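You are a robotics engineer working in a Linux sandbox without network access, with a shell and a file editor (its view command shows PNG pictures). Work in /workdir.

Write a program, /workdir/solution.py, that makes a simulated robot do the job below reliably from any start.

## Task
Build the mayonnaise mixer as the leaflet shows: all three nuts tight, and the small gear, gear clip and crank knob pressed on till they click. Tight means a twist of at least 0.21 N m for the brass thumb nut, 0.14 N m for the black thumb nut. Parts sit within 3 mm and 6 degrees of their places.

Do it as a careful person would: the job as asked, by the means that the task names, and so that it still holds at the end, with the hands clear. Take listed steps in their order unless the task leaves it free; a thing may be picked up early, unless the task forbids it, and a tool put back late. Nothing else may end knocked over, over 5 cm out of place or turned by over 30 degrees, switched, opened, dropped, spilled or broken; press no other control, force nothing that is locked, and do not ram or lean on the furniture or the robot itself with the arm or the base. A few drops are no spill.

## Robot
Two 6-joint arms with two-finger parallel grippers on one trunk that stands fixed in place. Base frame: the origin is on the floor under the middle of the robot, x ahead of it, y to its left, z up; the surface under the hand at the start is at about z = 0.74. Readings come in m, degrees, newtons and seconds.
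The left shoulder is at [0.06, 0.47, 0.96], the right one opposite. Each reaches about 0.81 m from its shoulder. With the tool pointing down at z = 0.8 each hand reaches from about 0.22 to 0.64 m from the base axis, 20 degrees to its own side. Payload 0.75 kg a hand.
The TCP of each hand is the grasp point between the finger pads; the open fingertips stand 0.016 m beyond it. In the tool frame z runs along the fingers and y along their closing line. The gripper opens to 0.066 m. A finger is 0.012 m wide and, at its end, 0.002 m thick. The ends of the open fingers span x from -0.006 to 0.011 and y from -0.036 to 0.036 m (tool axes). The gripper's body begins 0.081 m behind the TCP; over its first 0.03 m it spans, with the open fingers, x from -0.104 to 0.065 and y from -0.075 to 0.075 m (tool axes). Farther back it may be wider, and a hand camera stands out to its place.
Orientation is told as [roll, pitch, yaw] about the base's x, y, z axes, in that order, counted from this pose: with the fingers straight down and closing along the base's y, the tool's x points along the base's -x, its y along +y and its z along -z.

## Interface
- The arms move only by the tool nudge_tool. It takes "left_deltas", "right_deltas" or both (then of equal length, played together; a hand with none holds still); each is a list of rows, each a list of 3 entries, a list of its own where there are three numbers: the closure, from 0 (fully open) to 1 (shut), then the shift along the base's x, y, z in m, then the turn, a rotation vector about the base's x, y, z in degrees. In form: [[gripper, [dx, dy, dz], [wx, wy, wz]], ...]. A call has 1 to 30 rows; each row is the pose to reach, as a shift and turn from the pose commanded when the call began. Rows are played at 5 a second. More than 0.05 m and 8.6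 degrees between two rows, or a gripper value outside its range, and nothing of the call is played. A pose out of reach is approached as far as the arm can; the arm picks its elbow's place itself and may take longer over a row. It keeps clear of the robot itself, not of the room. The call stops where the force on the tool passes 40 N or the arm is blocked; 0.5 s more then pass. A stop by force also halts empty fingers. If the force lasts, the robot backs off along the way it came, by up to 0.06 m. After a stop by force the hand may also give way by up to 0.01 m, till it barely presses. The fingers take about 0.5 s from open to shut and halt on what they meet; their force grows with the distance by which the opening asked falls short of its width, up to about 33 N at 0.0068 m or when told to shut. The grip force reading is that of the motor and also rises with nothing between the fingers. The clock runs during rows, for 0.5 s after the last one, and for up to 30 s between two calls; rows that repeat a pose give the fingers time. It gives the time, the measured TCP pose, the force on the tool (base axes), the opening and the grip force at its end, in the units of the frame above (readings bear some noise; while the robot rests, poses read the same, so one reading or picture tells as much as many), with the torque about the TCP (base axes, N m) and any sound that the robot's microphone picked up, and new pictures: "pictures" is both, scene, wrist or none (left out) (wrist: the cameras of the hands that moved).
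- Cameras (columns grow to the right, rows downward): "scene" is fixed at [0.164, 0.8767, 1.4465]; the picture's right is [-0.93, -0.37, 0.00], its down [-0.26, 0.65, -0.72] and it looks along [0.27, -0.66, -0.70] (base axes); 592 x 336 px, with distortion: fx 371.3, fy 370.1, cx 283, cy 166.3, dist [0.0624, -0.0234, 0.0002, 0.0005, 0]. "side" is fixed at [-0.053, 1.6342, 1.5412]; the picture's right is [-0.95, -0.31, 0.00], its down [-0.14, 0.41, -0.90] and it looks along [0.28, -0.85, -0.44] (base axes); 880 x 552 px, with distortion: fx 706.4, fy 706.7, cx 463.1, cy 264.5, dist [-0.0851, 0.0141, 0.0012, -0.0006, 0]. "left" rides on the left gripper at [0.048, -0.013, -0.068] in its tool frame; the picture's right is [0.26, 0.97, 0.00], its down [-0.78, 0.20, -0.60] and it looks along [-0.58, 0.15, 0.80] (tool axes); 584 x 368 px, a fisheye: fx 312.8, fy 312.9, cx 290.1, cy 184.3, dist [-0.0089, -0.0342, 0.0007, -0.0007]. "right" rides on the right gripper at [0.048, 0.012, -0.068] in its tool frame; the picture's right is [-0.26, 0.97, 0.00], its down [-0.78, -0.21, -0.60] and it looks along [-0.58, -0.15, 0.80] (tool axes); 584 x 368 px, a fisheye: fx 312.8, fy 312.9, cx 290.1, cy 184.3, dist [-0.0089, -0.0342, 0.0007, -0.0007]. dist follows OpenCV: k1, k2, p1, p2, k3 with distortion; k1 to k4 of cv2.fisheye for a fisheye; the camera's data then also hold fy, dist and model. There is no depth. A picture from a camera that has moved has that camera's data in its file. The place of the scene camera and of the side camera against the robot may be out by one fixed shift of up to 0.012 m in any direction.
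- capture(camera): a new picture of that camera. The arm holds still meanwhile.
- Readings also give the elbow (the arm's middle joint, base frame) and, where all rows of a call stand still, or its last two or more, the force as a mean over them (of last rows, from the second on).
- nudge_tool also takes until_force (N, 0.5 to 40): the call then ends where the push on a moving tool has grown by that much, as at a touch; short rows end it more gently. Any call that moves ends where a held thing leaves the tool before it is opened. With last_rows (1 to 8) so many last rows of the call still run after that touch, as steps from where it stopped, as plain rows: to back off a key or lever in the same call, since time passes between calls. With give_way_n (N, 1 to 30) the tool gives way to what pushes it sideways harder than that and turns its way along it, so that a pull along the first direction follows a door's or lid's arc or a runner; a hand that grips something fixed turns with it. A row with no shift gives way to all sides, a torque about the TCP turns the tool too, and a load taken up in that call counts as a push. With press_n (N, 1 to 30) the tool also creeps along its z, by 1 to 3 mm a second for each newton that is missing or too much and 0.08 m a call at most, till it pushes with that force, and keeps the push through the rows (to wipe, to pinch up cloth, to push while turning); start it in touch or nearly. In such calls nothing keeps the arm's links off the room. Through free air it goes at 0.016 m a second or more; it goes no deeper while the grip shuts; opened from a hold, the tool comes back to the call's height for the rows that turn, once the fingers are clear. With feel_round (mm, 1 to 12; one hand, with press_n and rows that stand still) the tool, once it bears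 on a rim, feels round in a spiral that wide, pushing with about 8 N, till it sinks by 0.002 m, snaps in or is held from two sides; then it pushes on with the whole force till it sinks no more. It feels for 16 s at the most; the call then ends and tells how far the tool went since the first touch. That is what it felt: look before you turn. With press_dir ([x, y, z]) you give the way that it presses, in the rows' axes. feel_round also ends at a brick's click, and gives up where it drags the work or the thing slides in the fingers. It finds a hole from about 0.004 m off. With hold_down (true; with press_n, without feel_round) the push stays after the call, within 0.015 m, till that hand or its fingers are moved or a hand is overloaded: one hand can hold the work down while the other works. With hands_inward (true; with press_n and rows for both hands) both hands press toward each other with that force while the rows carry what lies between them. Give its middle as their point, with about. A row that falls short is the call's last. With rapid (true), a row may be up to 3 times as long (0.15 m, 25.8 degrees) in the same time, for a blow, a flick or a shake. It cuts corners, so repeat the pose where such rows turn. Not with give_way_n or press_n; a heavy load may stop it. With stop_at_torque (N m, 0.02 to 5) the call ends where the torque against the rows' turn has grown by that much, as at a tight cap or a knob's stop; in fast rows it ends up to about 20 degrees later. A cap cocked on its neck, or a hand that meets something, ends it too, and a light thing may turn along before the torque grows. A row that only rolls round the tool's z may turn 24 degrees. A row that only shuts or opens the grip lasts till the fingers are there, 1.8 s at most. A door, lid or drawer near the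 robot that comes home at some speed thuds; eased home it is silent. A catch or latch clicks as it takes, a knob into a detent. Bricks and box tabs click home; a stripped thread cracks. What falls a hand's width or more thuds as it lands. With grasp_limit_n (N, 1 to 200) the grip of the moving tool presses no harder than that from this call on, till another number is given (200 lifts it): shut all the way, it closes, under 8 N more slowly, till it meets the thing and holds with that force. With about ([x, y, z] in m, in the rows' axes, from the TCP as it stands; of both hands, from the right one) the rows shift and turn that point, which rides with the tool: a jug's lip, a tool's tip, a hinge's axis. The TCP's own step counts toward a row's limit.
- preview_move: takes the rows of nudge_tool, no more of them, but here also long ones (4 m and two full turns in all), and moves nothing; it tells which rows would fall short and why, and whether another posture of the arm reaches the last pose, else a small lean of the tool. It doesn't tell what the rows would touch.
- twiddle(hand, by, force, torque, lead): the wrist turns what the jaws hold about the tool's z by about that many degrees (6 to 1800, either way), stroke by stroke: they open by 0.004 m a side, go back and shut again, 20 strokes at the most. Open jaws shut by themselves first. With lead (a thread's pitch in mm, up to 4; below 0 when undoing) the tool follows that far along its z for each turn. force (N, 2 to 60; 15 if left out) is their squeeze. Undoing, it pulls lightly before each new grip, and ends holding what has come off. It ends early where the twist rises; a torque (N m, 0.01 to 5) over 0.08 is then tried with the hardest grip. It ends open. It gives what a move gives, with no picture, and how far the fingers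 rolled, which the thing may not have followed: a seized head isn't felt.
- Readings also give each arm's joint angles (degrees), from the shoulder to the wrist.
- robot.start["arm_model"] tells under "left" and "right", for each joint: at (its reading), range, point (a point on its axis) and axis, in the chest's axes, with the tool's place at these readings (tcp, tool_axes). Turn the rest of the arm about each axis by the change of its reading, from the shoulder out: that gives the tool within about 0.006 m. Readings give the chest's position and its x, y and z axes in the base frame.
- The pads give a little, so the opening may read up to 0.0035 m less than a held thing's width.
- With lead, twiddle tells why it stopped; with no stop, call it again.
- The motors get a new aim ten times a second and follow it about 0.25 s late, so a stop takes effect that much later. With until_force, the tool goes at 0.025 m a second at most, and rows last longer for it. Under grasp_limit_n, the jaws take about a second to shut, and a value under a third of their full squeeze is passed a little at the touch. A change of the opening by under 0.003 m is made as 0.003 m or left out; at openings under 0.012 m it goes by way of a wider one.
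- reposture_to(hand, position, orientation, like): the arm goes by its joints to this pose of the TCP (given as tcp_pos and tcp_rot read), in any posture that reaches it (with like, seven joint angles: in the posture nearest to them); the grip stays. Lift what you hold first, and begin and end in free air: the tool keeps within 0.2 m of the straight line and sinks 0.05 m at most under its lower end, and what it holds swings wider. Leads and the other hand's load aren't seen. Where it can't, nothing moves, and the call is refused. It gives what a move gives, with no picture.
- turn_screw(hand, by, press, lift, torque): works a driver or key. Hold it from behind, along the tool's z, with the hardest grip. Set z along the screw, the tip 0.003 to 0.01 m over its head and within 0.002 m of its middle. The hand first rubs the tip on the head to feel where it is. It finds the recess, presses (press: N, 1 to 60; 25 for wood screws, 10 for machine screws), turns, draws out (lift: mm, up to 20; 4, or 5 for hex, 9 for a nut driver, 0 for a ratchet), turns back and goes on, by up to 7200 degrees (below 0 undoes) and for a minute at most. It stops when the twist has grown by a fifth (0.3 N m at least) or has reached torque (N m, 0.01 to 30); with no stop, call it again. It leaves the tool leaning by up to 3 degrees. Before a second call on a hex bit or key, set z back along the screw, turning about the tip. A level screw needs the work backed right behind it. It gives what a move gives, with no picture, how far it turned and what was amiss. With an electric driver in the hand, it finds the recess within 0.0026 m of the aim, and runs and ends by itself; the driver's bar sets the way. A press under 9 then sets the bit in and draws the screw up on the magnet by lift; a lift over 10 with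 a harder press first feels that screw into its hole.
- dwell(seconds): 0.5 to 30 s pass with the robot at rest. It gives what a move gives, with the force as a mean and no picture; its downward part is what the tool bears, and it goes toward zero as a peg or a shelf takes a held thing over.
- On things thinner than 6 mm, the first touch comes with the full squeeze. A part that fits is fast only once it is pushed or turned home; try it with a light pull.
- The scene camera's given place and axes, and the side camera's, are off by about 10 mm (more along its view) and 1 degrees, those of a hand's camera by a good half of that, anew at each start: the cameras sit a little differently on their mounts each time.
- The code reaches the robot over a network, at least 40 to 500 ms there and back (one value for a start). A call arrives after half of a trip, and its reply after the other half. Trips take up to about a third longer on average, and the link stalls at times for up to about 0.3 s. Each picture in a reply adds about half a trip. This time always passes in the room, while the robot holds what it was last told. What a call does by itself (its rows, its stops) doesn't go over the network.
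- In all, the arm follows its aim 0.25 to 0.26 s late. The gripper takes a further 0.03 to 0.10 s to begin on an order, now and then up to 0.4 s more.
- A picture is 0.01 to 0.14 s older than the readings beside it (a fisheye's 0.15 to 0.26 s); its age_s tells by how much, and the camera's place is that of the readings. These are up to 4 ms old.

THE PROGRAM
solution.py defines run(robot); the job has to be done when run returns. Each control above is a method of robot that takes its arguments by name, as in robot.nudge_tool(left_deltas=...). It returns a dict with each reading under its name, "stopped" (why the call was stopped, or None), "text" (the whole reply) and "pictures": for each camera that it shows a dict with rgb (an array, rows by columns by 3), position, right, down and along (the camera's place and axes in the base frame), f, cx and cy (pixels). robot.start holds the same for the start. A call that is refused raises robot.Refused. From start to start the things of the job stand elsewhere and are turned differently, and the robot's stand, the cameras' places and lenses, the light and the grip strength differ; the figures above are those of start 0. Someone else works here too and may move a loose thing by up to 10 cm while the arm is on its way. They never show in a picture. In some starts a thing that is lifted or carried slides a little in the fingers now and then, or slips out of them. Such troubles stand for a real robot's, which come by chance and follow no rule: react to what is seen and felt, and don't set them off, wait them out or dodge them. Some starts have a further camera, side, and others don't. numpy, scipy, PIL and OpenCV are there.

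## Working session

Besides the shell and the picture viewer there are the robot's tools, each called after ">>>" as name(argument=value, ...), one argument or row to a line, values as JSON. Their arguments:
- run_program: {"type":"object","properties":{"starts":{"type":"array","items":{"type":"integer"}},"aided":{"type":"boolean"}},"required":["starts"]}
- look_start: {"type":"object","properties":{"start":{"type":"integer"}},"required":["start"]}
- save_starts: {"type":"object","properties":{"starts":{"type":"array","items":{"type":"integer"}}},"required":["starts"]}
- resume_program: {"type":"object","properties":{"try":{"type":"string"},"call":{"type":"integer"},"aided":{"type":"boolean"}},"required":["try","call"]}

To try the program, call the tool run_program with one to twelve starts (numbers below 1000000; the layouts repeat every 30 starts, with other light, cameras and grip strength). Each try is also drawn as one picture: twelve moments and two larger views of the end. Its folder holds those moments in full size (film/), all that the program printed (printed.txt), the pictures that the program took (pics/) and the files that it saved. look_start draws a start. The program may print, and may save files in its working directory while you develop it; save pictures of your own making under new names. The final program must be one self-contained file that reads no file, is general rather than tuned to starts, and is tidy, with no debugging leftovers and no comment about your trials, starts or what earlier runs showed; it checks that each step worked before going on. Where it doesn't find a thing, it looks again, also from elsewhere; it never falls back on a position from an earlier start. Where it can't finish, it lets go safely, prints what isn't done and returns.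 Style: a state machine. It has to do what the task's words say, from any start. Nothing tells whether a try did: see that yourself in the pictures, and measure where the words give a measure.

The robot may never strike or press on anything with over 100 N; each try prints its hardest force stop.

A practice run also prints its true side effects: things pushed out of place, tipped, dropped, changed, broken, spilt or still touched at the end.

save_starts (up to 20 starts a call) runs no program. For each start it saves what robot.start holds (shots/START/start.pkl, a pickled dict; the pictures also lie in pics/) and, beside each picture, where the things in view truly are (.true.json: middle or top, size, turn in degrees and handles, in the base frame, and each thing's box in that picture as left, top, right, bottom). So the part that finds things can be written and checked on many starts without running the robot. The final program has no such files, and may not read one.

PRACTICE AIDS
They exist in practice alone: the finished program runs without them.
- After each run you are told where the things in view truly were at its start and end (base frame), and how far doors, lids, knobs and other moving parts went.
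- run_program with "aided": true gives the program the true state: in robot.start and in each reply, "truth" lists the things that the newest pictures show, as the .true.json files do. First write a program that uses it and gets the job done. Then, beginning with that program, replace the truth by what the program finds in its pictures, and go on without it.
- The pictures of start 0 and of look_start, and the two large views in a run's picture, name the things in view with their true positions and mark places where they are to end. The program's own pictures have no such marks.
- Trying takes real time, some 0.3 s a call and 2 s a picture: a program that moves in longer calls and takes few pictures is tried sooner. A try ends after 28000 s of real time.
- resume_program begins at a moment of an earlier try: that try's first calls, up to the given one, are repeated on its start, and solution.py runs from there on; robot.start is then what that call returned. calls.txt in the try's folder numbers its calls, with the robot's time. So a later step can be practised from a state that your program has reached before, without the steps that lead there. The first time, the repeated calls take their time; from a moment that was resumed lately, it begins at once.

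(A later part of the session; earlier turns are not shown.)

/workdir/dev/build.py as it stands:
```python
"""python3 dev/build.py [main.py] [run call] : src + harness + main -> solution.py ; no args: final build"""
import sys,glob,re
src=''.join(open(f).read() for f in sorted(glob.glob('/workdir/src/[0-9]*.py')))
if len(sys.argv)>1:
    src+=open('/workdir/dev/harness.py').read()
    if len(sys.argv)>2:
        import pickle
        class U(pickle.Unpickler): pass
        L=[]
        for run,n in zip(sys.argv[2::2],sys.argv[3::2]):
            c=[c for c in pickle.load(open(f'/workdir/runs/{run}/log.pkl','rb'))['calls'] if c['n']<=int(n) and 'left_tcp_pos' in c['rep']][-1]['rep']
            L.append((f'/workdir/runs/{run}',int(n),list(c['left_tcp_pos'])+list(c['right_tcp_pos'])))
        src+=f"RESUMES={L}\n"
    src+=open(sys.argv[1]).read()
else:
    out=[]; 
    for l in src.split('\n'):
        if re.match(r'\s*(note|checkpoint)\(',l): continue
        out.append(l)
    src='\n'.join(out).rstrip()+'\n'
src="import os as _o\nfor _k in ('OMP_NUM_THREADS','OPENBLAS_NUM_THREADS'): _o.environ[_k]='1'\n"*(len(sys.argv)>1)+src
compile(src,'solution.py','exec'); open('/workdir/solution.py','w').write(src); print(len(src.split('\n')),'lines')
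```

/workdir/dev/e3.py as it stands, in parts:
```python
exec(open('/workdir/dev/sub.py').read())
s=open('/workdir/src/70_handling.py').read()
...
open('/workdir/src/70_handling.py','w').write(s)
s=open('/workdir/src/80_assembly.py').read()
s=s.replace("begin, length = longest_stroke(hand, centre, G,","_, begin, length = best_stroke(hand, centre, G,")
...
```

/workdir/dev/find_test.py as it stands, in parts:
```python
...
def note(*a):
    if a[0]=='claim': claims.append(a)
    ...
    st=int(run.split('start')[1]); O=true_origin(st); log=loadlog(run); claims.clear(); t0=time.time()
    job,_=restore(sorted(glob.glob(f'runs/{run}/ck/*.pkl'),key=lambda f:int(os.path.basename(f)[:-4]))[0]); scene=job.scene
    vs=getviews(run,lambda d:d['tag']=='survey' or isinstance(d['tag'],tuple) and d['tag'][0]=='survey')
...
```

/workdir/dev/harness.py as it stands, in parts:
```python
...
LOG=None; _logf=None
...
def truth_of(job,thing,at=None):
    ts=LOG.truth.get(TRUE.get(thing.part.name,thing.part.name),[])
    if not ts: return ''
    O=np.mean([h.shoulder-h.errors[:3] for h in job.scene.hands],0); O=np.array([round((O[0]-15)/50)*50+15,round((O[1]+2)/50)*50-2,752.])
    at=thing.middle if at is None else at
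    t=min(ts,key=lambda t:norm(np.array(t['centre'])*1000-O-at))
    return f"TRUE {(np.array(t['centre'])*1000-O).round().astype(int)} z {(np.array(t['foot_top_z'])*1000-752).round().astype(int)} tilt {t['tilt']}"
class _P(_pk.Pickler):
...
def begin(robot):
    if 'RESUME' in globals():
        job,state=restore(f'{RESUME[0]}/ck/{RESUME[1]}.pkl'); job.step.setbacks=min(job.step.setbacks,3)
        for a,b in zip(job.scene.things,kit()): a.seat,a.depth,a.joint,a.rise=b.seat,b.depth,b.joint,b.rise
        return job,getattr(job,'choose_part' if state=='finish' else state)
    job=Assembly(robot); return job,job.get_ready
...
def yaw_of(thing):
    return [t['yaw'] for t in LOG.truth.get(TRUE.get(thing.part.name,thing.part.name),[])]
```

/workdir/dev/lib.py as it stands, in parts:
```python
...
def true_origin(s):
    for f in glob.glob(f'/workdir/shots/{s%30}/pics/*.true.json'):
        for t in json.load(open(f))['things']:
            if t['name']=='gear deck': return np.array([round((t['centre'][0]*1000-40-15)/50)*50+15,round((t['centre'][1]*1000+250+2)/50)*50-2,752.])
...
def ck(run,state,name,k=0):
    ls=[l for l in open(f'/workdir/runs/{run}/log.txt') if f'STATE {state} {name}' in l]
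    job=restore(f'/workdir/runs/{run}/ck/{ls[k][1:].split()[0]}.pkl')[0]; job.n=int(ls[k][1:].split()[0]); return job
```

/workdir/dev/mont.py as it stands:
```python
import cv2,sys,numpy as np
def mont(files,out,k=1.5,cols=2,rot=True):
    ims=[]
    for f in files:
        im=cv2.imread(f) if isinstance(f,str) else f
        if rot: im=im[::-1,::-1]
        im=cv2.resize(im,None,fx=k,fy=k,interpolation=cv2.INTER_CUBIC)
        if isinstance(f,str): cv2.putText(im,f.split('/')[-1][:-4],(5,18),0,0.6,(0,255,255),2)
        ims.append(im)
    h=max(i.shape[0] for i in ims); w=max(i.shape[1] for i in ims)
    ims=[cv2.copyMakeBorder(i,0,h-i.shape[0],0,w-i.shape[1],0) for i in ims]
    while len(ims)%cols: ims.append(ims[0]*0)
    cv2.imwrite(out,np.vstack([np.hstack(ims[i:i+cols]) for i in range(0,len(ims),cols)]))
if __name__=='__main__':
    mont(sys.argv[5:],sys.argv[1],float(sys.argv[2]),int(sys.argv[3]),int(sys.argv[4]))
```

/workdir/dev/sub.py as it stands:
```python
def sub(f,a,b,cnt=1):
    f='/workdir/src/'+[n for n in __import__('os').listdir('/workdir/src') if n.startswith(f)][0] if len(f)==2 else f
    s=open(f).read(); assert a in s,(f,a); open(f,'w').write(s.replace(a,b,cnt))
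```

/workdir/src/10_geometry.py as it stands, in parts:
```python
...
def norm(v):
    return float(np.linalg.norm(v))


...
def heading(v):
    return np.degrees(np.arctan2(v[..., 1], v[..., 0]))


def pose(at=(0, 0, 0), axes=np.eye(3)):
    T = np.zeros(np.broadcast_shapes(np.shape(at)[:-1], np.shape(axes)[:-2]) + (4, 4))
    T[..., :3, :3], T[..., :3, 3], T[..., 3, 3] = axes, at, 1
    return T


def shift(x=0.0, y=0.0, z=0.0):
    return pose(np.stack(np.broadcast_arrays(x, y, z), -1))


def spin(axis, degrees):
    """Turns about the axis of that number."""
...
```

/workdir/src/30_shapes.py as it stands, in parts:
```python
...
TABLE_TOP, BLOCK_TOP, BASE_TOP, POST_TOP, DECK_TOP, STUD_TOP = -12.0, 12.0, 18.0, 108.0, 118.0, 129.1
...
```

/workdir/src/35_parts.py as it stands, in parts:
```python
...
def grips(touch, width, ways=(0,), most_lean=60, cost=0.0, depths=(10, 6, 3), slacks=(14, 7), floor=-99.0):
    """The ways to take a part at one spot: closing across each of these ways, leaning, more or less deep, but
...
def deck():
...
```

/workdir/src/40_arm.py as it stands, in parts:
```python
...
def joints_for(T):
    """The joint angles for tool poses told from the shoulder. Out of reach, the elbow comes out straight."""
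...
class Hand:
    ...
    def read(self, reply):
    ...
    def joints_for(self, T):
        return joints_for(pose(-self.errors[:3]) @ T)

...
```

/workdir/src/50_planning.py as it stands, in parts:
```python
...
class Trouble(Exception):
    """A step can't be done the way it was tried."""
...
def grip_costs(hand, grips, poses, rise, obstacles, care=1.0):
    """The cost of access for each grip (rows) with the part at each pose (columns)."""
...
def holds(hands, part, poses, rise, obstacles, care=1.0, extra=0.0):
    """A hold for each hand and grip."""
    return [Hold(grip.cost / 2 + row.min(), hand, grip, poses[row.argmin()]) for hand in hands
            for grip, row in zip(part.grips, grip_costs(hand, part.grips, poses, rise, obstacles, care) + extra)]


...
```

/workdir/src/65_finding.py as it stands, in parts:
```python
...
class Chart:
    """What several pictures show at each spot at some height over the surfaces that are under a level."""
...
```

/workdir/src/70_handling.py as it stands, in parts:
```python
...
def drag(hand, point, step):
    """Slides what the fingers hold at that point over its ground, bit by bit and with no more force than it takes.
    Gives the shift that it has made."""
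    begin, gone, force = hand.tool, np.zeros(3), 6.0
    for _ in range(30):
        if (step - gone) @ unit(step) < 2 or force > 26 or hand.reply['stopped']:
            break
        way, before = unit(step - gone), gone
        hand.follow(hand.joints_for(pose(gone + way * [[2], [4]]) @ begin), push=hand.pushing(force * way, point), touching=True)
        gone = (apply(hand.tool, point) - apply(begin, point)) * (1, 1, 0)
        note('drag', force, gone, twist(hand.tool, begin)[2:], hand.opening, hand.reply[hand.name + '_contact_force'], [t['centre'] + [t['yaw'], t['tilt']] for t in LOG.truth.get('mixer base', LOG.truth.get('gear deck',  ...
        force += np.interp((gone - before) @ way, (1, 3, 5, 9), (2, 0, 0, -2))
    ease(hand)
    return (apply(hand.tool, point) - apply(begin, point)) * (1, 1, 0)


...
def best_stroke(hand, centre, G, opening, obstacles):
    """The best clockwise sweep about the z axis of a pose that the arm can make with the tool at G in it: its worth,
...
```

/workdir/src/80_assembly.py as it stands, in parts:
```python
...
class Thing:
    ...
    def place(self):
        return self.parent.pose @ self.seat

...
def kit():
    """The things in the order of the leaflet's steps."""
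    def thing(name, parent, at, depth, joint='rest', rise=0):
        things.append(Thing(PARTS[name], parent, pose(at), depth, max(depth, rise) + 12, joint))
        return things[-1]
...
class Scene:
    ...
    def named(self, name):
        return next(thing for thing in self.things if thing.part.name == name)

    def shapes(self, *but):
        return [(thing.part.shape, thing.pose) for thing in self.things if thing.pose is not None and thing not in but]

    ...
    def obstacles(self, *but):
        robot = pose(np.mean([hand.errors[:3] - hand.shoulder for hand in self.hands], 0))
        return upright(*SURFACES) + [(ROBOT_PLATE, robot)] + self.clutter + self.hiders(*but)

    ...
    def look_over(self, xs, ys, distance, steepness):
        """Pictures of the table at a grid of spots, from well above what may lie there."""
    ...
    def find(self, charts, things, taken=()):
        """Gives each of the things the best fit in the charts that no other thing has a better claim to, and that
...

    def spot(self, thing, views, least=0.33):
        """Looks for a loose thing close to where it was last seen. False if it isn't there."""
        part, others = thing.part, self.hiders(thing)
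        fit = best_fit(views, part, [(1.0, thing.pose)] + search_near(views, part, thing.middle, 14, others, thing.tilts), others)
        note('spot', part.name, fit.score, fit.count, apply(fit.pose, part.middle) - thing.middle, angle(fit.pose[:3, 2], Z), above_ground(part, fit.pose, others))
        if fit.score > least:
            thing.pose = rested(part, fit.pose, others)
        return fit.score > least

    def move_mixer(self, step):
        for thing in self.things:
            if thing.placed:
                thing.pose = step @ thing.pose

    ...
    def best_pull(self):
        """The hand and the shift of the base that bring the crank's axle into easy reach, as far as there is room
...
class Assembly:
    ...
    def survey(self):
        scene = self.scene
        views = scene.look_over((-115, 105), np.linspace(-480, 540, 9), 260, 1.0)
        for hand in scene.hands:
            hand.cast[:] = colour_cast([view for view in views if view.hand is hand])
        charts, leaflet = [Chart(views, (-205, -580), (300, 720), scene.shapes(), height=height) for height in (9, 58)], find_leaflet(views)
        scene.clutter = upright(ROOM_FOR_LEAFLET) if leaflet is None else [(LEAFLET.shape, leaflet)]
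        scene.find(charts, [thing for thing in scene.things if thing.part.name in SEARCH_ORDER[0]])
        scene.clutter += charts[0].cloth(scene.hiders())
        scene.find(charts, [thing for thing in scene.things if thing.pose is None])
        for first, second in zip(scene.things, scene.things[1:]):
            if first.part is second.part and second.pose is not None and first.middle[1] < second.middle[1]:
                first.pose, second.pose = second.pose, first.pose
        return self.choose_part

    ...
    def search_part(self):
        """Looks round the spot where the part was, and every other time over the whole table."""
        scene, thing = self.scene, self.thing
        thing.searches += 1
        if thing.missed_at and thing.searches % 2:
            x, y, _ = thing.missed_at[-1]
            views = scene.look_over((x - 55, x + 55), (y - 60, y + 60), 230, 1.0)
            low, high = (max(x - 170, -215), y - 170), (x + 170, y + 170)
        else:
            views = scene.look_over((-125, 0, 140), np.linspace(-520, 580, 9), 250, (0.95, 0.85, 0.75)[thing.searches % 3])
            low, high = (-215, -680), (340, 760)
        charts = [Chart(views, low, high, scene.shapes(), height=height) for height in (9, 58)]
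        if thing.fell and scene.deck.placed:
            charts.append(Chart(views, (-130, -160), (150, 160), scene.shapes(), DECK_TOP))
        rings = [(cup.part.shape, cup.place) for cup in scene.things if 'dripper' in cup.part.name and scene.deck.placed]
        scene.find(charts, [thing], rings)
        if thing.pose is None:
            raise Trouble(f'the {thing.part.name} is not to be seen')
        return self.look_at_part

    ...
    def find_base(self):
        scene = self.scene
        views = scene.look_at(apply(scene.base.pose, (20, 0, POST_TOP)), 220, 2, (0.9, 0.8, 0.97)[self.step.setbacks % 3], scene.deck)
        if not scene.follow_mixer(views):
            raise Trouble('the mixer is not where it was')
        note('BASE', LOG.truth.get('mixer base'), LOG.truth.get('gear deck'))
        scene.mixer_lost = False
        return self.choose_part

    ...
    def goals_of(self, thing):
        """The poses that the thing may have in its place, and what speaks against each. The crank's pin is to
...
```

```bash
cd /workdir && export OMP_NUM_THREADS=1 OPENBLAS_NUM_THREADS=1 && cat >> dev/lib.py <<'E'
_restore=restore
def restore(path):
    got=_restore(path); job=got[0] if isinstance(got,tuple) else got; sc=job.scene
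    if sc.things[0].part.name!='base':
        base=kit()[0]
        for t in sc.things: t.parent=t.parent or base; t.stops=0
        sc.things.insert(0,base); sc.base,sc.deck=base,sc.named('deck'); sc.mixer_lost=False; job.pulls=0
    return got
E
cat > dev/t.py <<'E'
exec(open('/workdir/dev/lib.py').read())
for run in sys.argv[1:]:
    job=restore(f'runs/{run}/job.pkl'); sc=job.scene
    if sc.named('black nut').pose is None: sc.named('black nut').pose=shift(-108,-39)
    for t in sc.things[1:]:
        if t.part.name=='large gear': break
        t.pose=t.place; t.placed=t.done=True
    t0=time.time(); p=sc.best_pull(); print(run,true_origin(int(run[-2:]))[:2],p and (p[0].name,p[1]),f'{time.time()-t0:.1f}s')
    def strokes(tag):
        g=sc.named('large gear'); old=g.pose; goals,extra=job.goals_of(g)
        gv=min(holds(sc.hands,g.part,goals,g.rise,sc.obstacles(g)+[(g.part.shape,goals[0])],1.0,extra),key=lambda h:h.cost)
        g.pose=gv.pose; n=sc.named('black nut'); centre=shift(z=5)@n.place; obstacles=sc.obstacles(n)
        hand,grip,(w,begin,length)=max(((hand, grip, best_stroke(hand, centre, grip.pose, grip.opening, obstacles)) for hand in sc.hands for grip in n.part.grips if grip.opening > grip.width + 10 and abs(grip.lean) < 80),key=lambda way: way[2][0] - 0.6 * way[1].cost)
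        ng=min(holds(sc.hands,n.part,n.place@n.part.spins,n.rise,obstacles+[(n.part.shape,n.place)]),key=lambda h:h.cost)
        k=sc.named('knob'); kg=min(holds(sc.hands,k.part,k.place@k.part.spins,k.rise,sc.obstacles(k)+[(n.part.shape,n.place),(k.part.shape,k.place)]),key=lambda h:h.cost)
        print(f'   {tag}: far {norm(centre[:2,3]-hand.errors[:2]):.0f} gear {gv.cost:.1f} @{heading(gv.pose[:3,0]):.0f} nut {ng.cost:.1f} knob {kg.cost:.1f} strokes',hand.name,grip.lean,length,hand.joints_for(centre @ spin(2, np.array([begin, begin - length / 2, begin - length])) @ grip.pose)[:, 2].round()); g.pose=old
    strokes('as is')
    if p:
        hand,step=p; base=sc.base; grips=base.part.grips; t0=time.time()
        mixer = [thing for thing in sc.things if thing.placed]
        costs = [grip.cost for grip in grips] + sum(grip_costs(hand, grips, T[None], 0, obstacles, 0.5)[:, 0] for T, obstacles in ((base.pose, sc.obstacles()), (pose(step) @ base.pose, sc.obstacles(*mixer))))
        for k in np.argsort(costs)[:2]: g=grips[k]; print('   grip',f'{costs[k]:.1f}',g.touch,g.lean,f'{heading(g.pose[:3,2]):.0f}',hand.joints_for(g.pose).round(),f'{time.time()-t0:.1f}s')
        sc.move_mixer(pose(step)); strokes('pulled')
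        print('   again:',sc.best_pull())
E
(python3 dev/t.py 024_start54 024_start67 024_start61 024_start62 020_start42 020_start43 > /tmp/f1 2>&1 & python3 dev/t.py 024_start85 020_start41 020_start44 020_start47 020_start48 020_start38 020_start45 >/tmp/f2 2>&1; wait); cat /tmp/f1 /tmp/f2
```

```text
024_start54 [565.  -2.] ('right', array([-27.58, -23.14,   0.  ])) 0.1s
   as is: far 726 gear 6.9 @0 nut 2.3 knob 2.9 strokes right -52 55 [38. 53. 38.]
   grip 5.0 [-15. -85.  40.] -52 100 [  22.   55.   67.   61.   62. -111.] 0.1s
   grip 5.1 [-15. -85.  40.] -52 80 [  24.   47.   85.   76.   42. -114.] 0.1s
   pulled: far 690 gear 2.6 @0 nut 1.7 knob 1.9 strokes right -44 65 [44. 60. 45.]
   again: None
024_start67 [515.  -2.] ('right', array([ -9.84, -36.71,   0.  ])) 0.2s
   as is: far 693 gear 2.7 @0 nut 1.7 knob 2.0 strokes right -44 60 [45. 58. 45.]
   grip 4.8 [-15. -85.  40.] -44 120 [  25.   56.   62.   46.   74. -113.] 0.1s
   grip 5.0 [-15. -85.  40.] -52 100 [  24.   48.   82.   65.   57. -118.] 0.1s
   pulled: far 662 gear 2.4 @0 nut 1.5 knob 1.6 strokes right -44 75 [55. 71. 54.]
   again: None
024_start61 [515. -52.] ('right', array([-29.49, -20.65,   0.  ])) 0.1s
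   as is: far 704 gear 2.9 @0 nut 2.0 knob 2.3 strokes right -44 45 [44. 53. 46.]
   grip 5.0 [-15. -85.  40.] -52 100 [  20.   52.   74.   62.   62. -116.] 0.1s
   grip 5.2 [-15. -85.  40.] -52 80 [  22.   44.   91.   78.   43. -119.] 0.1s
   pulled: far 668 gear 2.5 @0 nut 1.6 knob 1.7 strokes right -44 70 [56. 69. 53.]
   again: None
024_start62 [515. -52.] ('right', array([-27.58, -23.14,   0.  ])) 0.1s
   as is: far 695 gear 2.7 @0 nut 1.8 knob 2.0 strokes right -44 55 [46. 57. 46.]
   grip 4.9 [-15. -85.  40.] -44 120 [  23.   58.   58.   45.   77. -113.] 0.1s
   grip 5.0 [-15. -85.  40.] -52 100 [  21.   50.   78.   63.   60. -117.] 0.1s
   pulled: far 659 gear 2.4 @0 nut 1.5 knob 1.5 strokes right -44 65 [60. 72. 61.]
   again: None
020_start42 [515. -52.] ('right', array([-27.58, -23.14,   0.  ])) 0.1s
   as is: far 694 gear 2.7 @0 nut 1.8 knob 2.0 strokes right -44 55 [46. 57. 47.]
   grip 4.9 [-15. -85.  40.] -44 120 [  22.   58.   57.   45.   78. -113.] 0.1s
   grip 5.0 [-15. -85.  40.] -52 100 [  20.   50.   78.   63.   61. -117.] 0.1s
   pulled: far 658 gear 2.4 @0 nut 1.5 knob 1.5 strokes right -44 65 [60. 72. 61.]
   again: None
020_start43 [515. -52.] ('right', array([-12.31, -33.83,   0.  ])) 0.1s
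   as is: far 692 gear 2.6 @0 nut 1.7 knob 1.9 strokes right -44 75 [36. 59. 37.]
   grip 4.9 [-15. -85.  40.] -44 120 [  22.   57.   59.   45.   77. -114.] 0.1s
   grip 5.0 [-15. -85.  40.] -52 100 [  20.   50.   79.   63.   60. -118.] 0.1s
   pulled: far 662 gear 2.4 @0 nut 1.5 knob 1.6 strokes right -44 60 [62. 71. 61.]
   again: None
024_start85 [465.  -2.] ('right', array([-27.58, -23.14,   0.  ])) 0.1s
   as is: far 694 gear 2.7 @0 nut 1.7 knob 2.0 strokes right -44 55 [46. 57. 47.]
   grip 4.7 [-15. -85.  40.] -44 120 [  28.   54.   64.   47.   71. -112.] 0.1s
   grip 5.0 [-15. -85.  40.] -52 100 [  27.   47.   84.   68.   55. -118.] 0.1s
   pulled: far 658 gear 2.4 @0 nut 1.5 knob 1.5 strokes right -44 65 [61. 72. 61.]
   again: None
020_start41 [465.  -2.] None 0.2s
   as is: far 687 gear 2.6 @0 nut 1.6 knob 1.9 strokes left -44 65 [45. 61. 47.]
020_start44 [465.  -2.] ('left', array([ 0., 36.,  0.])) 0.2s
   as is: far 688 gear 2.6 @0 nut 1.7 knob 1.9 strokes left -44 65 [44. 60. 47.]
   grip 4.7 [-15.  85.  40.] -44 -120 [-30.  52.  69. -48.  68. 112.] 0.1s
   grip 5.0 [-15.  85.  40.] -52 -120 [-28.  55.  68. -56.  72. 118.] 0.1s
   pulled: far 663 gear 2.4 @0 nut 1.5 knob 1.6 strokes left -44 75 [55. 70. 53.]
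   again: None
020_start47 [465.  -2.] ('left', array([-25.46,  25.46,   0.  ])) 0.1s
   as is: far 687 gear 2.6 @0 nut 1.7 knob 1.9 strokes left -44 65 [45. 61. 47.]
   grip 4.7 [-15.  85.  40.] -44 -120 [-30.  52.  69. -48.  68. 113.] 0.1s
   grip 5.0 [-15.  85.  40.] -52 -120 [-28.  54.  68. -56.  72. 118.] 0.1s
   pulled: far 651 gear 2.3 @0 nut 1.4 knob 1.4 strokes left -44 70 [63. 75. 61.]
   again: None
020_start48 [515.  -2.] ('left', array([-27.58,  23.14,   0.  ])) 0.1s
   as is: far 719 gear 4.7 @0 nut 2.1 knob 2.7 strokes left -52 50 [46. 57. 46.]
   grip 5.0 [-15.  85.  40.] -52 -100 [-25.  52.  74. -64.  58. 113.] 0.1s
   grip 5.2 [-15.  85.  40.] -52 -80 [-28.  44.  90. -81.  39. 117.] 0.1s
   pulled: far 683 gear 2.6 @0 nut 1.6 knob 1.8 strokes left -44 70 [45. 62. 46.]
   again: None
020_start38 [465.  48.] None 0.1s
   as is: far 650 gear 2.3 @0 nut 1.4 knob 1.5 strokes left -44 70 [62. 75. 63.]
020_start45 [465. -52.] None 0.1s
   as is: far 645 gear 2.3 @0 nut 1.4 knob 1.4 strokes right -44 80 [61. 77. 61.]
```

```bash
cd /workdir && export OMP_NUM_THREADS=1 OPENBLAS_NUM_THREADS=1 && python3 - <<'E'
exec(open('/workdir/dev/sub.py').read())
sub('/workdir/dev/find_test.py',"""job,_=restore(sorted(glob.glob(f'runs/{run}/ck/*.pkl'),key=lambda f:int(os.path.basename(f)[:-4]))[0])""","""job=ck(run,'survey','') if int(run[:3])>23 else restore(sorted(glob.glob(f'runs/{run}/ck/*.pkl'),key=lambda f:int(os.path.basename(f)[:-4]))[0])[0]""")
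exec(open('/workdir/dev/lib.py').read())
for r in glob.glob('runs/024*/job.pkl'):
    run=r.split('/')[1]; job=restore(r); j2=ck(run,'survey','')
    for a,b in zip(job.scene.hands,j2.scene.hands): a.errors=b.errors
    with open(r,'wb') as f: _P(f).dump(job)
E
(python3 dev/t.py 024_start54 024_start67  > /tmp/f1 2>&1 & python3 dev/t.py 024_start85 024_start61 >/tmp/f2 2>&1; wait); cat /tmp/f1 /tmp/f2; grep -n "claim\|black nut" runs/024_start67/log.txt | grep -v "STATE turn" | cut -c1-140 | head -50
```

```text
024_start54 [565.  -2.] ('right', array([-27.58, -23.14,   0.  ])) 0.1s
   as is: far 773 gear inf @0 nut 4.1 knob inf strokes left 0 0 [11. 11. 11.]
   grip 5.1 [-15. -85.  40.] -52 80 [  26.   51.   76.   72.   42. -106.] 0.0s
   grip 5.4 [-15. -85.  40.] -52 100 [  24.   61.   55.   58.   64. -104.] 0.0s
   pulled: far 722 gear 5.6 @0 nut 2.2 knob 2.9 strokes right -52 45 [47. 55. 46.]
   again: None
024_start67 [515.  -2.] ('left', array([-11.63,  31.95,   0.  ])) 0.2s
   as is: far 718 gear 4.5 @0 nut 2.1 knob 2.7 strokes left -52 50 [46. 57. 47.]
   grip 5.0 [-15.  85.  40.] -52 -100 [-26.  52.  74. -64.  58. 113.] 0.1s
   grip 5.2 [-15.  85.  40.] -52 -80 [-29.  44.  91. -82.  38. 117.] 0.1s
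   pulled: far 688 gear 2.6 @0 nut 1.7 knob 1.9 strokes left -44 60 [48. 60. 47.]
   again: None
024_start85 [465.  -2.] ('left', array([-25.46,  25.46,   0.  ])) 0.1s
   as is: far 686 gear 2.6 @0 nut 1.6 knob 1.8 strokes left -44 50 [54. 61. 52.]
   grip 4.7 [-15.  85.  40.] -44 -120 [-30.  52.  69. -48.  68. 113.] 0.1s
   grip 5.0 [-15.  85.  40.] -52 -120 [-28.  55.  69. -56.  72. 118.] 0.1s
   pulled: far 650 gear 2.3 @0 nut 1.4 knob 1.4 strokes left -44 75 [60. 76. 62.]
   again: None
024_start61 [515. -52.] ('right', array([-29.49, -20.65,   0.  ])) 0.1s
   as is: far 693 gear 2.7 @0 nut 1.7 knob 2.0 strokes right -44 55 [47. 58. 48.]
   grip 4.9 [-15. -85.  40.] -44 120 [  22.   58.   58.   45.   77. -113.] 0.1s
   grip 5.0 [-15. -85.  40.] -52 100 [  20.   50.   78.   63.   61. -118.] 0.1s
   pulled: far 657 gear 2.4 @0 nut 1.5 knob 1.5 strokes right -44 65 [61. 73. 62.]
   again: None
44:[42 131s cpu16] claim collar 0.91 [ 42.92 317.93   8.98] True
45:[42 131s cpu16] claim deck 0.81 [   9.32 -250.41   16.46] True
46:[42 131s cpu16] claim middle gear 0.71 [  95.82 -302.44    7.59] True
47:[42 131s cpu16] claim large gear 0.63 [ -95.11 -191.77    6.11] True
48:[42 131s cpu22] claim lemon dripper 0.8 [-94.74 273.57  32.2 ] True
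49:[42 131s cpu22] claim oil dripper 0.73 [-55.81 424.99  20.2 ] True
50:[42 131s cpu22] claim brass nut 0.71 [-169.63  -82.53    9.44] True
51:[42 131s cpu22] claim knob 0.62 [-108.17   74.28   11.6 ] True
52:[42 131s cpu22] claim brass nut 0.49 [-149.86 -411.45   -8.15] True
53:[42 131s cpu35] claim jar 0.72 [ 59.4  191.45  14.67] True
54:[42 131s cpu63] claim beater 0.6 [-140.95  153.11   57.36] True
55:[42 131s cpu86] claim clip 0.73 [-101.63  -87.19    5.97] True
56:[42 131s cpu86] claim small gear 0.66 [  79.4  -172.36   11.09] True
57:[42 131s cpu86] claim needle 0.62 [-161.46  383.22    8.81] True
58:[42 131s cpu86] claim needle 0.61 [-70.36 296.3    7.82] True
59:[42 131s cpu86] claim needle 0.26 [-151.96  385.5    45.1 ] False
60:[42 131s cpu86] claim needle 0.26 [-99.51 -87.45  52.23] False
61:[42 131s cpu86] claim needle 0.25 [-63.07 602.16  -2.31] False
62:[42 131s cpu86] claim needle 0.24 [  72.18 -180.75   52.22] False
63:[42 131s cpu86] claim needle 0.24 [  72.15 -180.78   52.21] False
64:[42 131s cpu86] claim clip 0.22 [-110.97  -41.09    7.13] False
440:[569 1277s cpu115] STATE search_part black nut
441:[597 1356s cpu120] claim black nut 0.43 [-108.24  -41.74    9.33] True
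442:[597 1356s cpu120] claim black nut 0.21 [-95.96 125.15  11.11] False
443:[597 1356s cpu120] STATE look_at_part black nut
444:[599 1370s cpu121] spot black nut 0.57 336 [ 0.35  2.32 -0.05] 1.63 -0.29
445:[599 1370s cpu121] STATE plan_move black nut
447:[599 1370s cpu121] STATE take_part black nut
451:[606 1383s cpu121] STATE carry_part black nut
454:[608 1389s cpu121] STATE fit_part black nut
460:[617 1413s cpu121] SETBACK the black nut does not go on
461:[617 1413s cpu121] STATE recover black nut
462:[619 1415s cpu121] STATE carry_part black nut
465:[621 1419s cpu122] STATE fit_part black nut
470:[626 1430s cpu122] STATE start_nut black nut
472:[629 1433s cpu122] STATE check_part black nut
475:[631 1440s cpu122] CHECK black nut 0.73 341 [-0.9   0.15  6.46] 2.05 TRUE [ 96   2 156] z [148 163] tilt 0
476:[631 1440s cpu122] STATE reach_for_nut black nut
478:[631 1440s cpu123] SETBACK there is no room to turn the black nut
479:[631 1440s cpu123] STATE recover black nut
480:[631 1440s cpu123] STATE choose_part black nut
481:[631 1440s cpu123] STATE check_part black nut
484:[633 1447s cpu123] CHECK black nut 0.75 364 [-0.1  -0.04  6.99] 1.52 TRUE [ 96   2 156] z [148 163] tilt 0
485:[633 1447s cpu123] STATE reach_for_nut black nut
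487:[633 1447s cpu123] SETBACK there is no room to turn the black nut
488:[633 1447s cpu123] STATE recover black nut
489:[633 1447s cpu123] STATE choose_part black nut
490:[633 1447s cpu123] STATE check_part black nut
493:[635 1454s cpu124] CHECK black nut 0.76 342 [-0.3  -0.29  6.38] 2.0 TRUE [ 96   2 156] z [148 163] tilt 0
494:[635 1454s cpu124] STATE reach_for_nut black nut
```

```bash
cd /workdir && export OMP_NUM_THREADS=1 OPENBLAS_NUM_THREADS=1 && python3 - <<'E'
exec(open('/workdir/dev/sub.py').read())
sub('80',"""        note('BASE', LOG.truth.get('mixer base'), LOG.truth.get('gear deck'))
""","""        note('BASE', truth_of(self, scene.deck), yaw_of(scene.deck))
""")
sub('70',"[t['centre'] + [t['yaw'], t['tilt']] for t in LOG.truth.get('mixer base', LOG.truth.get('gear deck', []))]","[t['centre'] + [t['yaw'], t['tilt']] for t in LOG.truth.get('gear deck', [])]")
sub('80',"""        scene.find(charts, [thing for thing in scene.things if thing.pose is None])
        for first""","""        scene.find(charts, scene.missing())
        if scene.missing():
            scene.search(scene.missing())
        for first""")
sub('80',"""    def shapes(self, *but):""","""    def missing(self):
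        return [thing for thing in self.things if thing.pose is None]

    def shapes(self, *but):""")
s=open('/workdir/src/80_assembly.py').read()
a=s.index("        if thing.missed_at and thing.searches % 2:"); b=s.index("        if thing.pose is None:\n            raise Trouble(f'the {thing.part.name} is not to be seen')")
s=s[:a]+"        scene.search([thing], thing.missed_at[-1] if thing.missed_at and thing.searches % 2 else None)\n"+s[b:]
s=s.replace('''    def spot(self,''','''    def search(self, things, around=None):
        """Looks for the things round a spot, or over the whole table."""
        if around is None:
            views = self.look_over((-125, 0, 140), np.linspace(-520, 580, 9), 250, (0.95, 0.85, 0.75)[things[0].searches % 3])
            low, high = (-215, -680), (340, 760)
        else:
            x, y, _ = around
            views = self.look_over((x - 55, x + 55), (y - 60, y + 60), 230, 1.0)
            low, high = (max(x - 170, -215), y - 170), (x + 170, y + 170)
        charts = [Chart(views, low, high, self.shapes(), height=height) for height in (9, 58)]
        if things[0].fell and self.deck.placed:
            charts.append(Chart(views, (-130, -160), (150, 160), self.shapes(), DECK_TOP))
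        self.find(charts, things, [(cup.part.shape, cup.place) for cup in self.things if 'dripper' in cup.part.name and self.deck.placed])

    def spot(self,''')
open('/workdir/src/80_assembly.py','w').write(s)
E
cat > dev/m3.py <<'E'
exec_m1=None
MOST_SETBACKS=5
_choose=Assembly.choose_part
def choose_part(s):
    for t in s.scene.things:
        if t.part.name in ('brass nut','small gear','middle gear','clip','oil dripper','lemon dripper','needle'): t.done=True
    return _choose(s)
Assembly.choose_part=choose_part
def main(robot):
    job,state=begin(robot)
    job.run(state)
    print('Not done:',[t.part.name for t in job.scene.things if not t.done])
E
python3 dev/build.py dev/m3.py && python3 dev/plan_test.py 024_start51 2>&1 | tail -5
```

```text
2399 lines
    return apply(self.pose, self.part.middle)
  File "/workdir/src/10_geometry.py", line 75, in apply
    if T.ndim > 2 and points.ndim > 1:
       ^^^^^^
AttributeError: 'NoneType' object has no attribute 'ndim'
```

>>> run_program(
  starts=[84,97,91],
  aided=true,
)

```text
start 84: the program ran to its end; ended at 1076 s after 508 calls; force stops 1, the hardest at 40 N; side effects: none; picture: runs/025_start84/film.png
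truly, at the start (base frame, m): mixer jar middle [0.65, 0.232, 0.789], turned -157.0 degrees; beater middle [0.512, 0.195, 0.808], turned -172.0 degrees; splash collar middle [0.666, 0.421, 0.754], turned -55.0 degrees; gear deck middle [0.605, -0.252, 0.785], turned -90.0 degrees; middle gear middle [0.758, -0.357, 0.745], turned -50.0 degrees; large gear middle [0.449, -0.192, 0.763], turned -90.0 degrees; oil dripper middle [0.498, 0.467, 0.754], turned -16.0 degrees; drip needle middle [0.414, 0.388, 0.756], turned -16.0 degrees; lemon dripper middle [0.421, 0.298, 0.778], turned -9.0 degrees; drip needle middle [0.539, 0.395, 0.758], turned -93.0 degrees; brass thumb nut middle [0.511, -0.39, 0.759], turned -149.0 degrees; brass thumb nut middle [0.406, -0.283, 0.759], turned -7.0 degrees; small gear middle [0.621, -0.386, 0.762], turned 24.0 degrees; gear clip middle [0.44, -0.067, 0.759], turned -90.0 degrees; black thumb nut middle [0.44, -0.002, 0.759], turned -90.0 degrees; crank knob middle [0.44, 0.063, 0.781], turned -90.0 degrees
truly, at the end (base frame, m): mixer jar middle [0.541, -0.025, 0.807], turned 145.0 degrees; beater middle [0.54, -0.025, 0.831], turned -92.0 degrees; splash collar middle [0.542, -0.024, 0.845], turned -130.0 degrees; gear deck middle [0.574, -0.026, 0.881], turned -92.0 degrees; middle gear middle [0.758, -0.357, 0.745], turned -50.0 degrees; large gear middle [0.633, -0.028, 0.881], turned -90.0 degrees; oil dripper middle [0.498, 0.467, 0.754], turned -16.0 degrees; drip needle middle [0.398, 0.37, 0.756], turned -17.0 degrees; lemon dripper middle [0.403, 0.28, 0.778], turned -10.0 degrees; drip needle middle [0.584, 0.462, 0.746], turned -148.0 degrees; brass thumb nut middle [0.483, -0.409, 0.759], turned -150.0 degrees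; brass thumb nut middle [0.38, -0.301, 0.759], turned -8.0 degrees; small gear middle [0.593, -0.407, 0.762], turned 23.0 degrees; gear clip middle [0.417, -0.085, 0.759], turned -91.0 degrees; black thumb nut middle [0.633, -0.028, 0.9], turned -70.0 degrees; crank knob middle [0.662, -0.028, 0.906], turned -53.0 degrees
Setback: the jar is not where it was.
Setback: the right hand did not get through (stopped in row 4 (right hand): the force on the tool passed its limit at 40 N (the readings are from after the stop); the commanded pose is now the measured one).
Setback: the large gear is not where it was.
Setback: the black nut is not where it was.
Setback: the knob is not where it was.
Not done: []

start 97: the program ran to its end; ended at 886 s after 291 calls; force stops 0; side effects: none; picture: runs/025_start97/film.png
truly, at the start (base frame, m): mixer jar middle [0.575, 0.188, 0.789], turned -90.0 degrees; beater middle [0.375, 0.151, 0.808], turned -66.0 degrees; splash collar middle [0.56, 0.316, 0.759], turned 1.0 degrees; gear deck middle [0.555, -0.252, 0.785], turned -90.0 degrees; middle gear middle [0.611, -0.304, 0.757], turned 99.0 degrees; large gear middle [0.42, -0.194, 0.763], turned 0.0 degrees; oil dripper middle [0.46, 0.422, 0.766], turned -148.0 degrees; drip needle middle [0.466, 0.285, 0.758], turned -113.0 degrees; lemon dripper middle [0.421, 0.271, 0.778], turned 75.0 degrees; drip needle middle [0.347, 0.4, 0.754], turned 20.0 degrees; brass thumb nut middle [0.346, -0.084, 0.759], turned -53.0 degrees; brass thumb nut middle [0.367, -0.412, 0.75], turned 159.0 degrees; small gear middle [0.595, -0.174, 0.762], turned -90.0 degrees; gear clip middle [0.413, -0.089, 0.759], turned 5.0 degrees; black thumb nut middle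 [0.407, -0.041, 0.759], turned -150.0 degrees; crank knob middle [0.407, 0.075, 0.762], turned 148.0 degrees
truly, at the end (base frame, m): mixer jar middle [0.503, 0.032, 0.807], turned -150.0 degrees; beater middle [0.503, 0.032, 0.831], turned 18.0 degrees; splash collar middle [0.502, 0.031, 0.845], turned -73.0 degrees; gear deck middle [0.538, 0.033, 0.881], turned -89.0 degrees; middle gear middle [0.602, -0.271, 0.757], turned 100.0 degrees; large gear middle [0.598, 0.034, 0.881], turned -87.0 degrees; oil dripper middle [0.458, 0.44, 0.767], turned -144.0 degrees; drip needle middle [0.453, 0.316, 0.758], turned -112.0 degrees; lemon dripper middle [0.408, 0.302, 0.778], turned 76.0 degrees; drip needle middle [0.333, 0.431, 0.753], turned 20.0 degrees; brass thumb nut middle [0.336, -0.053, 0.759], turned -52.0 degrees; brass thumb nut middle [0.367, -0.408, 0.747], turned 157.0 degrees; small gear middle [0.585, -0.141, 0.762], turned -90.0 degrees; gear clip middle [0.403, -0.058, 0.759], turned 5.0 degrees; black thumb nut middle [0.362, -0.087, 0.759], turned -150.0 degrees; crank knob middle [0.396, 0.106, 0.762], turned 148.0 degrees
Setback: the collar is not before the fingers.
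Setback: the collar is not where it was.
Setback: the large gear is not where it was.
Setback: the black nut is not where it was.
Setback: the black nut is not to be seen.
Setback: the black nut is not where it was.
Setback: the black nut is not where it was.
Setback: the black nut is not before the fingers.
Not done: ['black nut', 'knob']

start 91: the program ran to its end; ended at 817 s after 390 calls; force stops 0; side effects: none; picture: runs/025_start91/film.png
truly, at the start (base frame, m): mixer jar middle [0.575, 0.138, 0.789], turned -90.0 degrees; beater middle [0.374, 0.113, 0.808], turned 111.0 degrees; splash collar middle [0.612, 0.306, 0.759], turned -25.0 degrees; gear deck middle [0.555, -0.302, 0.785], turned -90.0 degrees; middle gear middle [0.564, -0.35, 0.757], turned 147.0 degrees; large gear middle [0.399, -0.242, 0.763], turned -90.0 degrees; oil dripper middle [0.441, 0.34, 0.778], turned 109.0 degrees; drip needle middle [0.512, 0.317, 0.758], turned -53.0 degrees; lemon dripper middle [0.388, 0.252, 0.778], turned -123.0 degrees; drip needle middle [0.483, 0.201, 0.758], turned 136.0 degrees; brass thumb nut middle [0.354, -0.158, 0.759], turned 64.0 degrees; brass thumb nut middle [0.412, -0.443, 0.759], turned -180.0 degrees; small gear middle [0.595, -0.224, 0.762], turned -90.0 degrees; gear clip middle [0.39, -0.117, 0.759], turned -90.0 degrees; black thumb nut middle [0.39, -0.052, 0.759], turned -90.0 degrees; crank knob middle [0.39, 0.013, 0.781], turned -90.0 degrees
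truly, at the end (base frame, m): mixer jar middle [0.494, -0.073, 0.807], turned -91.0 degrees; beater middle [0.493, -0.074, 0.831], turned 72.0 degrees; splash collar middle [0.495, -0.073, 0.845], turned -114.0 degrees; gear deck middle [0.527, -0.077, 0.881], turned -94.0 degrees; middle gear middle [0.544, -0.368, 0.757], turned 146.0 degrees; large gear middle [0.586, -0.081, 0.881], turned -101.0 degrees; oil dripper middle [0.43, 0.323, 0.778], turned 108.0 degrees; drip needle middle [0.5, 0.3, 0.758], turned -54.0 degrees; lemon dripper middle [0.376, 0.236, 0.778], turned -123.0 degrees; drip needle middle [0.469, 0.185, 0.758], turned 135.0 degrees; brass thumb nut middle [0.337, -0.173, 0.759], turned 63.0 degrees; brass thumb nut middle [0.391, -0.459, 0.759], turned 179.0 degrees; small gear middle [0.577, -0.243, 0.762], turned -91.0 degrees; gear clip middle [0.373, -0.133, 0.759], turned -91.0 degrees; black thumb nut middle [0.586, -0.081, 0.9], turned -29.0 degrees; crank knob middle [0.615, -0.086, 0.906], turned -53.0 degrees
Not done: []
```

```bash
cd /workdir; for r in 84 97 91; do echo == $r; awk '/STATE pull_base/{f=1} f&&!/STATE (choose|recover)/{print} /STATE look_at_part large/{if(f)exit}' runs/025_start$r/log.txt | cut -c1-210 | head -60; done
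```

```text
== 84
[133 397s cpu111] STATE pull_base large gear
[133 397s cpu111] pull right [-27.58 -23.14   0.  ] 5.08 [-15. -85.  40.] -52 80.0
[134 403s cpu111] last look 0.55 438 [-0.63 -0.48 -1.07  0.07  0.45  0.11]
[135 404s cpu111] SETBACK the right hand did not get through (stopped in row 4 (right hand): the force on the tool passed its limit at 40 N (the readings are from after the stop); the commanded pose is now the 
[136 406s cpu111] STATE pull_base large gear
[136 406s cpu112] pull right [-27.58 -23.14   0.  ] 5.08 [-15. -85.  40.] -52 80.0
[137 408s cpu112] last look 0.48 635 [ 0.18 -0.36 -0.09  0.21  0.4   0.15]
[140 412s cpu112] gripped 17.5 17.4 [-0.7  -0.73  0.36  0.03 -0.01  0.3 ] 32.9
[141 413s cpu112] drag 6.0 [-1.6  -1.41  0.  ] [ 0.36  0.19 -0.14 -0.35] 17.5 [18.5, 13.8, -9.6] [[0.598, -0.003, 0.881, -90.0, 0]]
[142 414s cpu112] drag 6.86 [-3.03 -2.35  0.  ] [ 0.6   0.32 -0.27 -0.52] 17.5 [18.7, 13.6, -8.7] [[0.597, -0.004, 0.881, -90.0, 0]]
[143 415s cpu112] drag 8.17 [-4.01 -3.34  0.  ] [ 0.23  0.29 -0.24 -0.52] 17.5 [18.1, 14.7, -8.3] [[0.596, -0.005, 0.881, -90.0, 0]]
[144 416s cpu112] drag 9.78 [-5.7  -4.75  0.  ] [ 0.43  0.21 -0.17 -0.46] 17.5 [18.7, 13.9, -7.5] [[0.595, -0.007, 0.881, -90.0, 0]]
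[145 417s cpu112] drag 10.58 [-7.68 -6.34  0.  ] [ 0.46  0.21 -0.14 -0.18] 17.5 [18.4, 13.1, -7.7] [[0.593, -0.008, 0.881, -90.0, 0]]
[146 418s cpu112] drag 11.04 [-10.15  -8.13   0.  ] [ 0.6   0.24 -0.23 -0.12] 17.5 [18.1, 13.5, -7.4] [[0.591, -0.01, 0.881, -90.0, 0]]
[147 419s cpu112] drag 11.04 [-12.54  -9.97   0.  ] [ 0.3  -0.04 -0.08 -0.  ] 17.5 [17.9, 13.1, -8.0] [[0.589, -0.012, 0.881, -91.0, 0]]
[148 420s cpu112] drag 11.04 [-14.98 -12.04   0.  ] [ 0.33 -0.02 -0.2   0.13] 17.5 [18.0, 13.3, -7.7] [[0.587, -0.014, 0.881, -91.0, 0]]
[149 422s cpu112] drag 11.04 [-16.73 -13.81   0.  ] [ 0.46 -0.02 -0.26  0.18] 17.5 [18.1, 13.9, -7.7] [[0.585, -0.016, 0.881, -91.0, 0]]
[150 422s cpu112] drag 11.56 [-19.18 -15.88   0.  ] [ 0.42  0.06 -0.32  0.19] 17.5 [18.0, 13.1, -7.0] [[0.583, -0.018, 0.881, -91.0, 0]]
[151 424s cpu112] drag 11.56 [-21.72 -18.04   0.  ] [ 0.35  0.08 -0.29  0.19] 17.5 [19.3, 13.3, -7.8] [[0.581, -0.02, 0.881, -91.0, 0]]
[152 425s cpu112] drag 11.56 [-23.4  -19.15   0.  ] [ 0.36  0.05 -0.13  0.1 ] 17.5 [19.0, 12.8, -1.4] [[0.579, -0.021, 0.881, -91.0, 0]]
[153 426s cpu112] drag 12.56 [-25.26 -21.24   0.  ] [ 0.58 -0.01 -0.1   0.04] 17.5 [17.5, 13.7, -1.3] [[0.577, -0.023, 0.881, -91.0, 0]]
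[154 427s cpu112] drag 12.78 [-27.99 -23.32   0.  ] [ 0.5  -0.14 -0.13  0.05] 17.5 [17.5, 13.0, -0.8] [[0.575, -0.025, 0.881, -91.0, 0]]
[157 430s cpu112] STATE find_base large gear
[160 442s cpu112] mixer 0.82 1454 [ 2.22  0.9  -0.6   0.01 -0.15 -1.51] base [-28.06 -23.4 ] 0.0
[160 442s cpu112] BASE TRUE [ 10 -24 129] z [108 150] tilt 0 [-91.0]
[160 442s cpu112] STATE look_at_part large gear
== 97
[161 496s cpu124] STATE pull_base large gear
[161 496s cpu124] pull left [-12.31  33.83   0.  ] 4.8 [-15.  85.  40.] 52 -100.0
[163 505s cpu124] last look 0.67 286 [ 0.08  1.28  1.07 -0.4  -0.27 -0.29]
[167 511s cpu124] gripped 17.4 17.4 [-0.8   0.24  1.29  0.25  0.44  0.55] 32.9
[168 512s cpu124] drag 6.0 [0.11 0.45 0.  ] [ 0.02 -0.01 -0.08  0.14] 17.4 [17.5, -15.9, -8.1] [[0.55, -0.003, 0.881, -90.0, 0]]
[169 513s cpu124] drag 8.0 [-0.    0.64  0.  ] [ 0.04 -0.04 -0.09  0.16] 17.4 [15.4, -15.3, -7.5] [[0.55, -0.003, 0.881, -90.0, 0]]
[170 514s cpu124] drag 10.0 [-0.02  0.83 -0.  ] [-0.05 -0.08 -0.1   0.16] 17.4 [11.9, -14.9, -8.1] [[0.549, -0.002, 0.881, -90.0, 0]]
[171 516s cpu124] drag 12.0 [-1.13  2.42 -0.  ] [-0.2  -0.04 -0.07  0.13] 17.4 [15.1, -16.6, -7.3] [[0.548, -0.001, 0.881, -90.0, 0]]
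[172 517s cpu124] drag 13.12 [-1.88  3.87 -0.  ] [-0.24 -0.17 -0.11  0.12] 17.4 [15.1, -17.1, -6.6] [[0.548, 0.001, 0.881, -90.0, 0]]
[173 518s cpu124] drag 14.51 [-2.97  5.9  -0.  ] [-0.17  0.02 -0.03  0.18] 17.4 [14.7, -17.3, -6.2] [[0.547, 0.003, 0.881, -90.0, 0]]
[174 519s cpu124] drag 15.23 [-4.31  9.63 -0.  ] [-0.29  0.07  0.13  0.02] 17.3 [12.1, -15.5, 0.8] [[0.546, 0.006, 0.881, -90.0, 0]]
[175 521s cpu124] drag 15.23 [-5.22 11.93  0.  ] [ 0.16  0.06  0.14 -0.01] 17.3 [13.3, -18.6, 0.4] [[0.545, 0.008, 0.881, -90.0, 0]]
[176 522s cpu124] drag 15.77 [-6.16 13.99 -0.  ] [-0.09 -0.07  0.12 -0.16] 17.3 [12.7, -17.2, -0.4] [[0.544, 0.011, 0.881, -90.0, 0]]
[177 523s cpu124] drag 16.52 [-6.95 17.73 -0.  ] [-0.2   0.2   0.15 -0.11] 17.3 [11.6, -17.8, 0.5] [[0.543, 0.014, 0.881, -90.0, 0]]
[178 524s cpu124] drag 16.52 [-8.04 19.6  -0.  ] [-0.11 -0.2   0.06 -0.06] 17.3 [14.3, -18.7, 0.2] [[0.542, 0.016, 0.881, -89.0, 0]]
[179 526s cpu124] drag 17.39 [-8.73 21.79 -0.  ] [-0.06 -0.06  0.04 -0.04] 17.3 [11.1, -17.2, -0.7] [[0.541, 0.018, 0.881, -89.0, 0]]
[180 527s cpu124] drag 18.1 [-9.8  26.74  0.  ] [0.05 0.1  0.06 0.08] 17.3 [10.8, -17.4, 1.7] [[0.54, 0.023, 0.881, -89.0, 0]]
[181 528s cpu124] drag 18.07 [-11.42  31.45   0.  ] [0.14 0.13 0.18 0.01] 17.3 [13.6, -17.6, 0.3] [[0.539, 0.028, 0.881, -89.0, 0]]
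[182 530s cpu124] drag 18.07 [-12.58  34.57  -0.  ] [-0.04 -0.03  0.16  0.1 ] 17.3 [13.5, -17.2, -0.4] [[0.538, 0.031, 0.881, -89.0, 0]]
[185 534s cpu124] STATE find_base large gear
[187 542s cpu124] mixer 0.87 1156 [ 1.53 -0.79  0.04  0.03  0.05  0.74] base [-12.96  34.94] 0.0
[187 542s cpu124] BASE TRUE [ 23  34 129] z [108 150] tilt 0 [-89.0]
[187 542s cpu125] STATE look_at_part large gear
== 91
[135 368s cpu102] STATE pull_base large gear
[135 368s cpu102] pull right [-27.58 -23.14   0.  ] 4.75 [-15. -85.  40.] 52 100.0
[137 378s cpu102] last look 0.45 289 [-1.15 -0.26 -0.23 -0.23 -0.14  0.31]
[141 382s cpu102] gripped 17.3 17.4 [ 0.45  0.98 -0.18  0.34 -0.05 -0.26] 32.8
[142 383s cpu102] drag 6.0 [-0.9  -0.46  0.  ] [ 0.06  0.54 -0.2  -0.43] 17.3 [17.2, 11.5, -8.6] [[0.549, -0.052, 0.881, -90.0, 0]]
[143 384s cpu102] drag 8.0 [-2.53 -1.27  0.  ] [ 0.07  0.47 -0.06 -0.44] 17.3 [17.1, 11.2, -8.5] [[0.548, -0.053, 0.881, -91.0, 0]]
[144 385s cpu102] drag 9.23 [-4.47 -2.    0.  ] [ 0.17  0.4   0.04 -0.37] 17.3 [18.8, 12.2, -7.1] [[0.547, -0.054, 0.881, -91.0, 0]]
[145 386s cpu102] drag 10.29 [-7.2  -3.72  0.  ] [ 0.16  0.31  0.   -0.25] 17.3 [17.7, 12.9, -6.6] [[0.545, -0.056, 0.881, -92.0, 0]]
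[146 387s cpu102] drag 10.29 [-9.23 -4.54  0.  ] [ 0.08  0.28 -0.04 -0.24] 17.3 [18.3, 12.9, -7.5] [[0.544, -0.057, 0.881, -92.0, 0]]
[147 388s cpu102] drag 11.26 [-11.99  -6.35   0.  ] [ 0.16  0.41 -0.06 -0.14] 17.3 [18.7, 12.8, -7.5] [[0.542, -0.059, 0.881, -92.0, 0]]
[148 389s cpu102] drag 11.26 [-14.76  -8.4    0.  ] [ 0.08  0.22  0.12 -0.14] 17.2 [17.9, 13.2, -7.1] [[0.539, -0.061, 0.881, -92.0, 0]]
[149 390s cpu102] drag 11.26 [-16.58 -10.13   0.  ] [ 0.18  0.21 -0.09 -0.27] 17.2 [17.2, 13.6, -6.1] [[0.537, -0.063, 0.881, -93.0, 0]]
[150 391s cpu102] drag 11.76 [-19.53 -12.84   0.  ] [ 0.27  0.25 -0.05 -0.1 ] 17.2 [16.9, 13.2, -7.1] [[0.535, -0.066, 0.881, -93.0, 0]]
[151 392s cpu102] drag 11.76 [-22.09 -15.14   0.  ] [ 0.15  0.44 -0.01 -0.13] 17.2 [17.5, 13.6, -7.0] [[0.533, -0.068, 0.881, -93.0, 0]]
[152 393s cpu102] drag 11.76 [-24.71 -18.1    0.  ] [ 0.37  0.08  0.11 -0.08] 17.2 [15.1, 13.7, -8.6] [[0.531, -0.071, 0.881, -93.0, 0]]
[153 394s cpu102] drag 11.76 [-26.45 -20.63   0.  ] [ 0.27  0.08 -0.03 -0.13] 17.2 [14.3, 14.9, -6.7] [[0.529, -0.074, 0.881, -93.0, 0]]
[154 395s cpu102] drag 11.76 [-27.6  -22.33   0.  ] [ 0.18  0.07 -0.04  0.01] 17.2 [14.8, 16.1, -7.0] [[0.528, -0.076, 0.881, -93.0, 0]]
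[157 398s cpu102] STATE find_base large gear
[159 404s cpu102] mixer 0.83 1084 [ 5.63  0.57  1.07 -0.02  0.2  -3.23] base [-27.59 -22.44] 0.0
[159 404s cpu102] BASE TRUE [ 13 -24 129] z [108 150] tilt 0 [-93.0]
[159 404s cpu102] STATE look_at_part large gear
```

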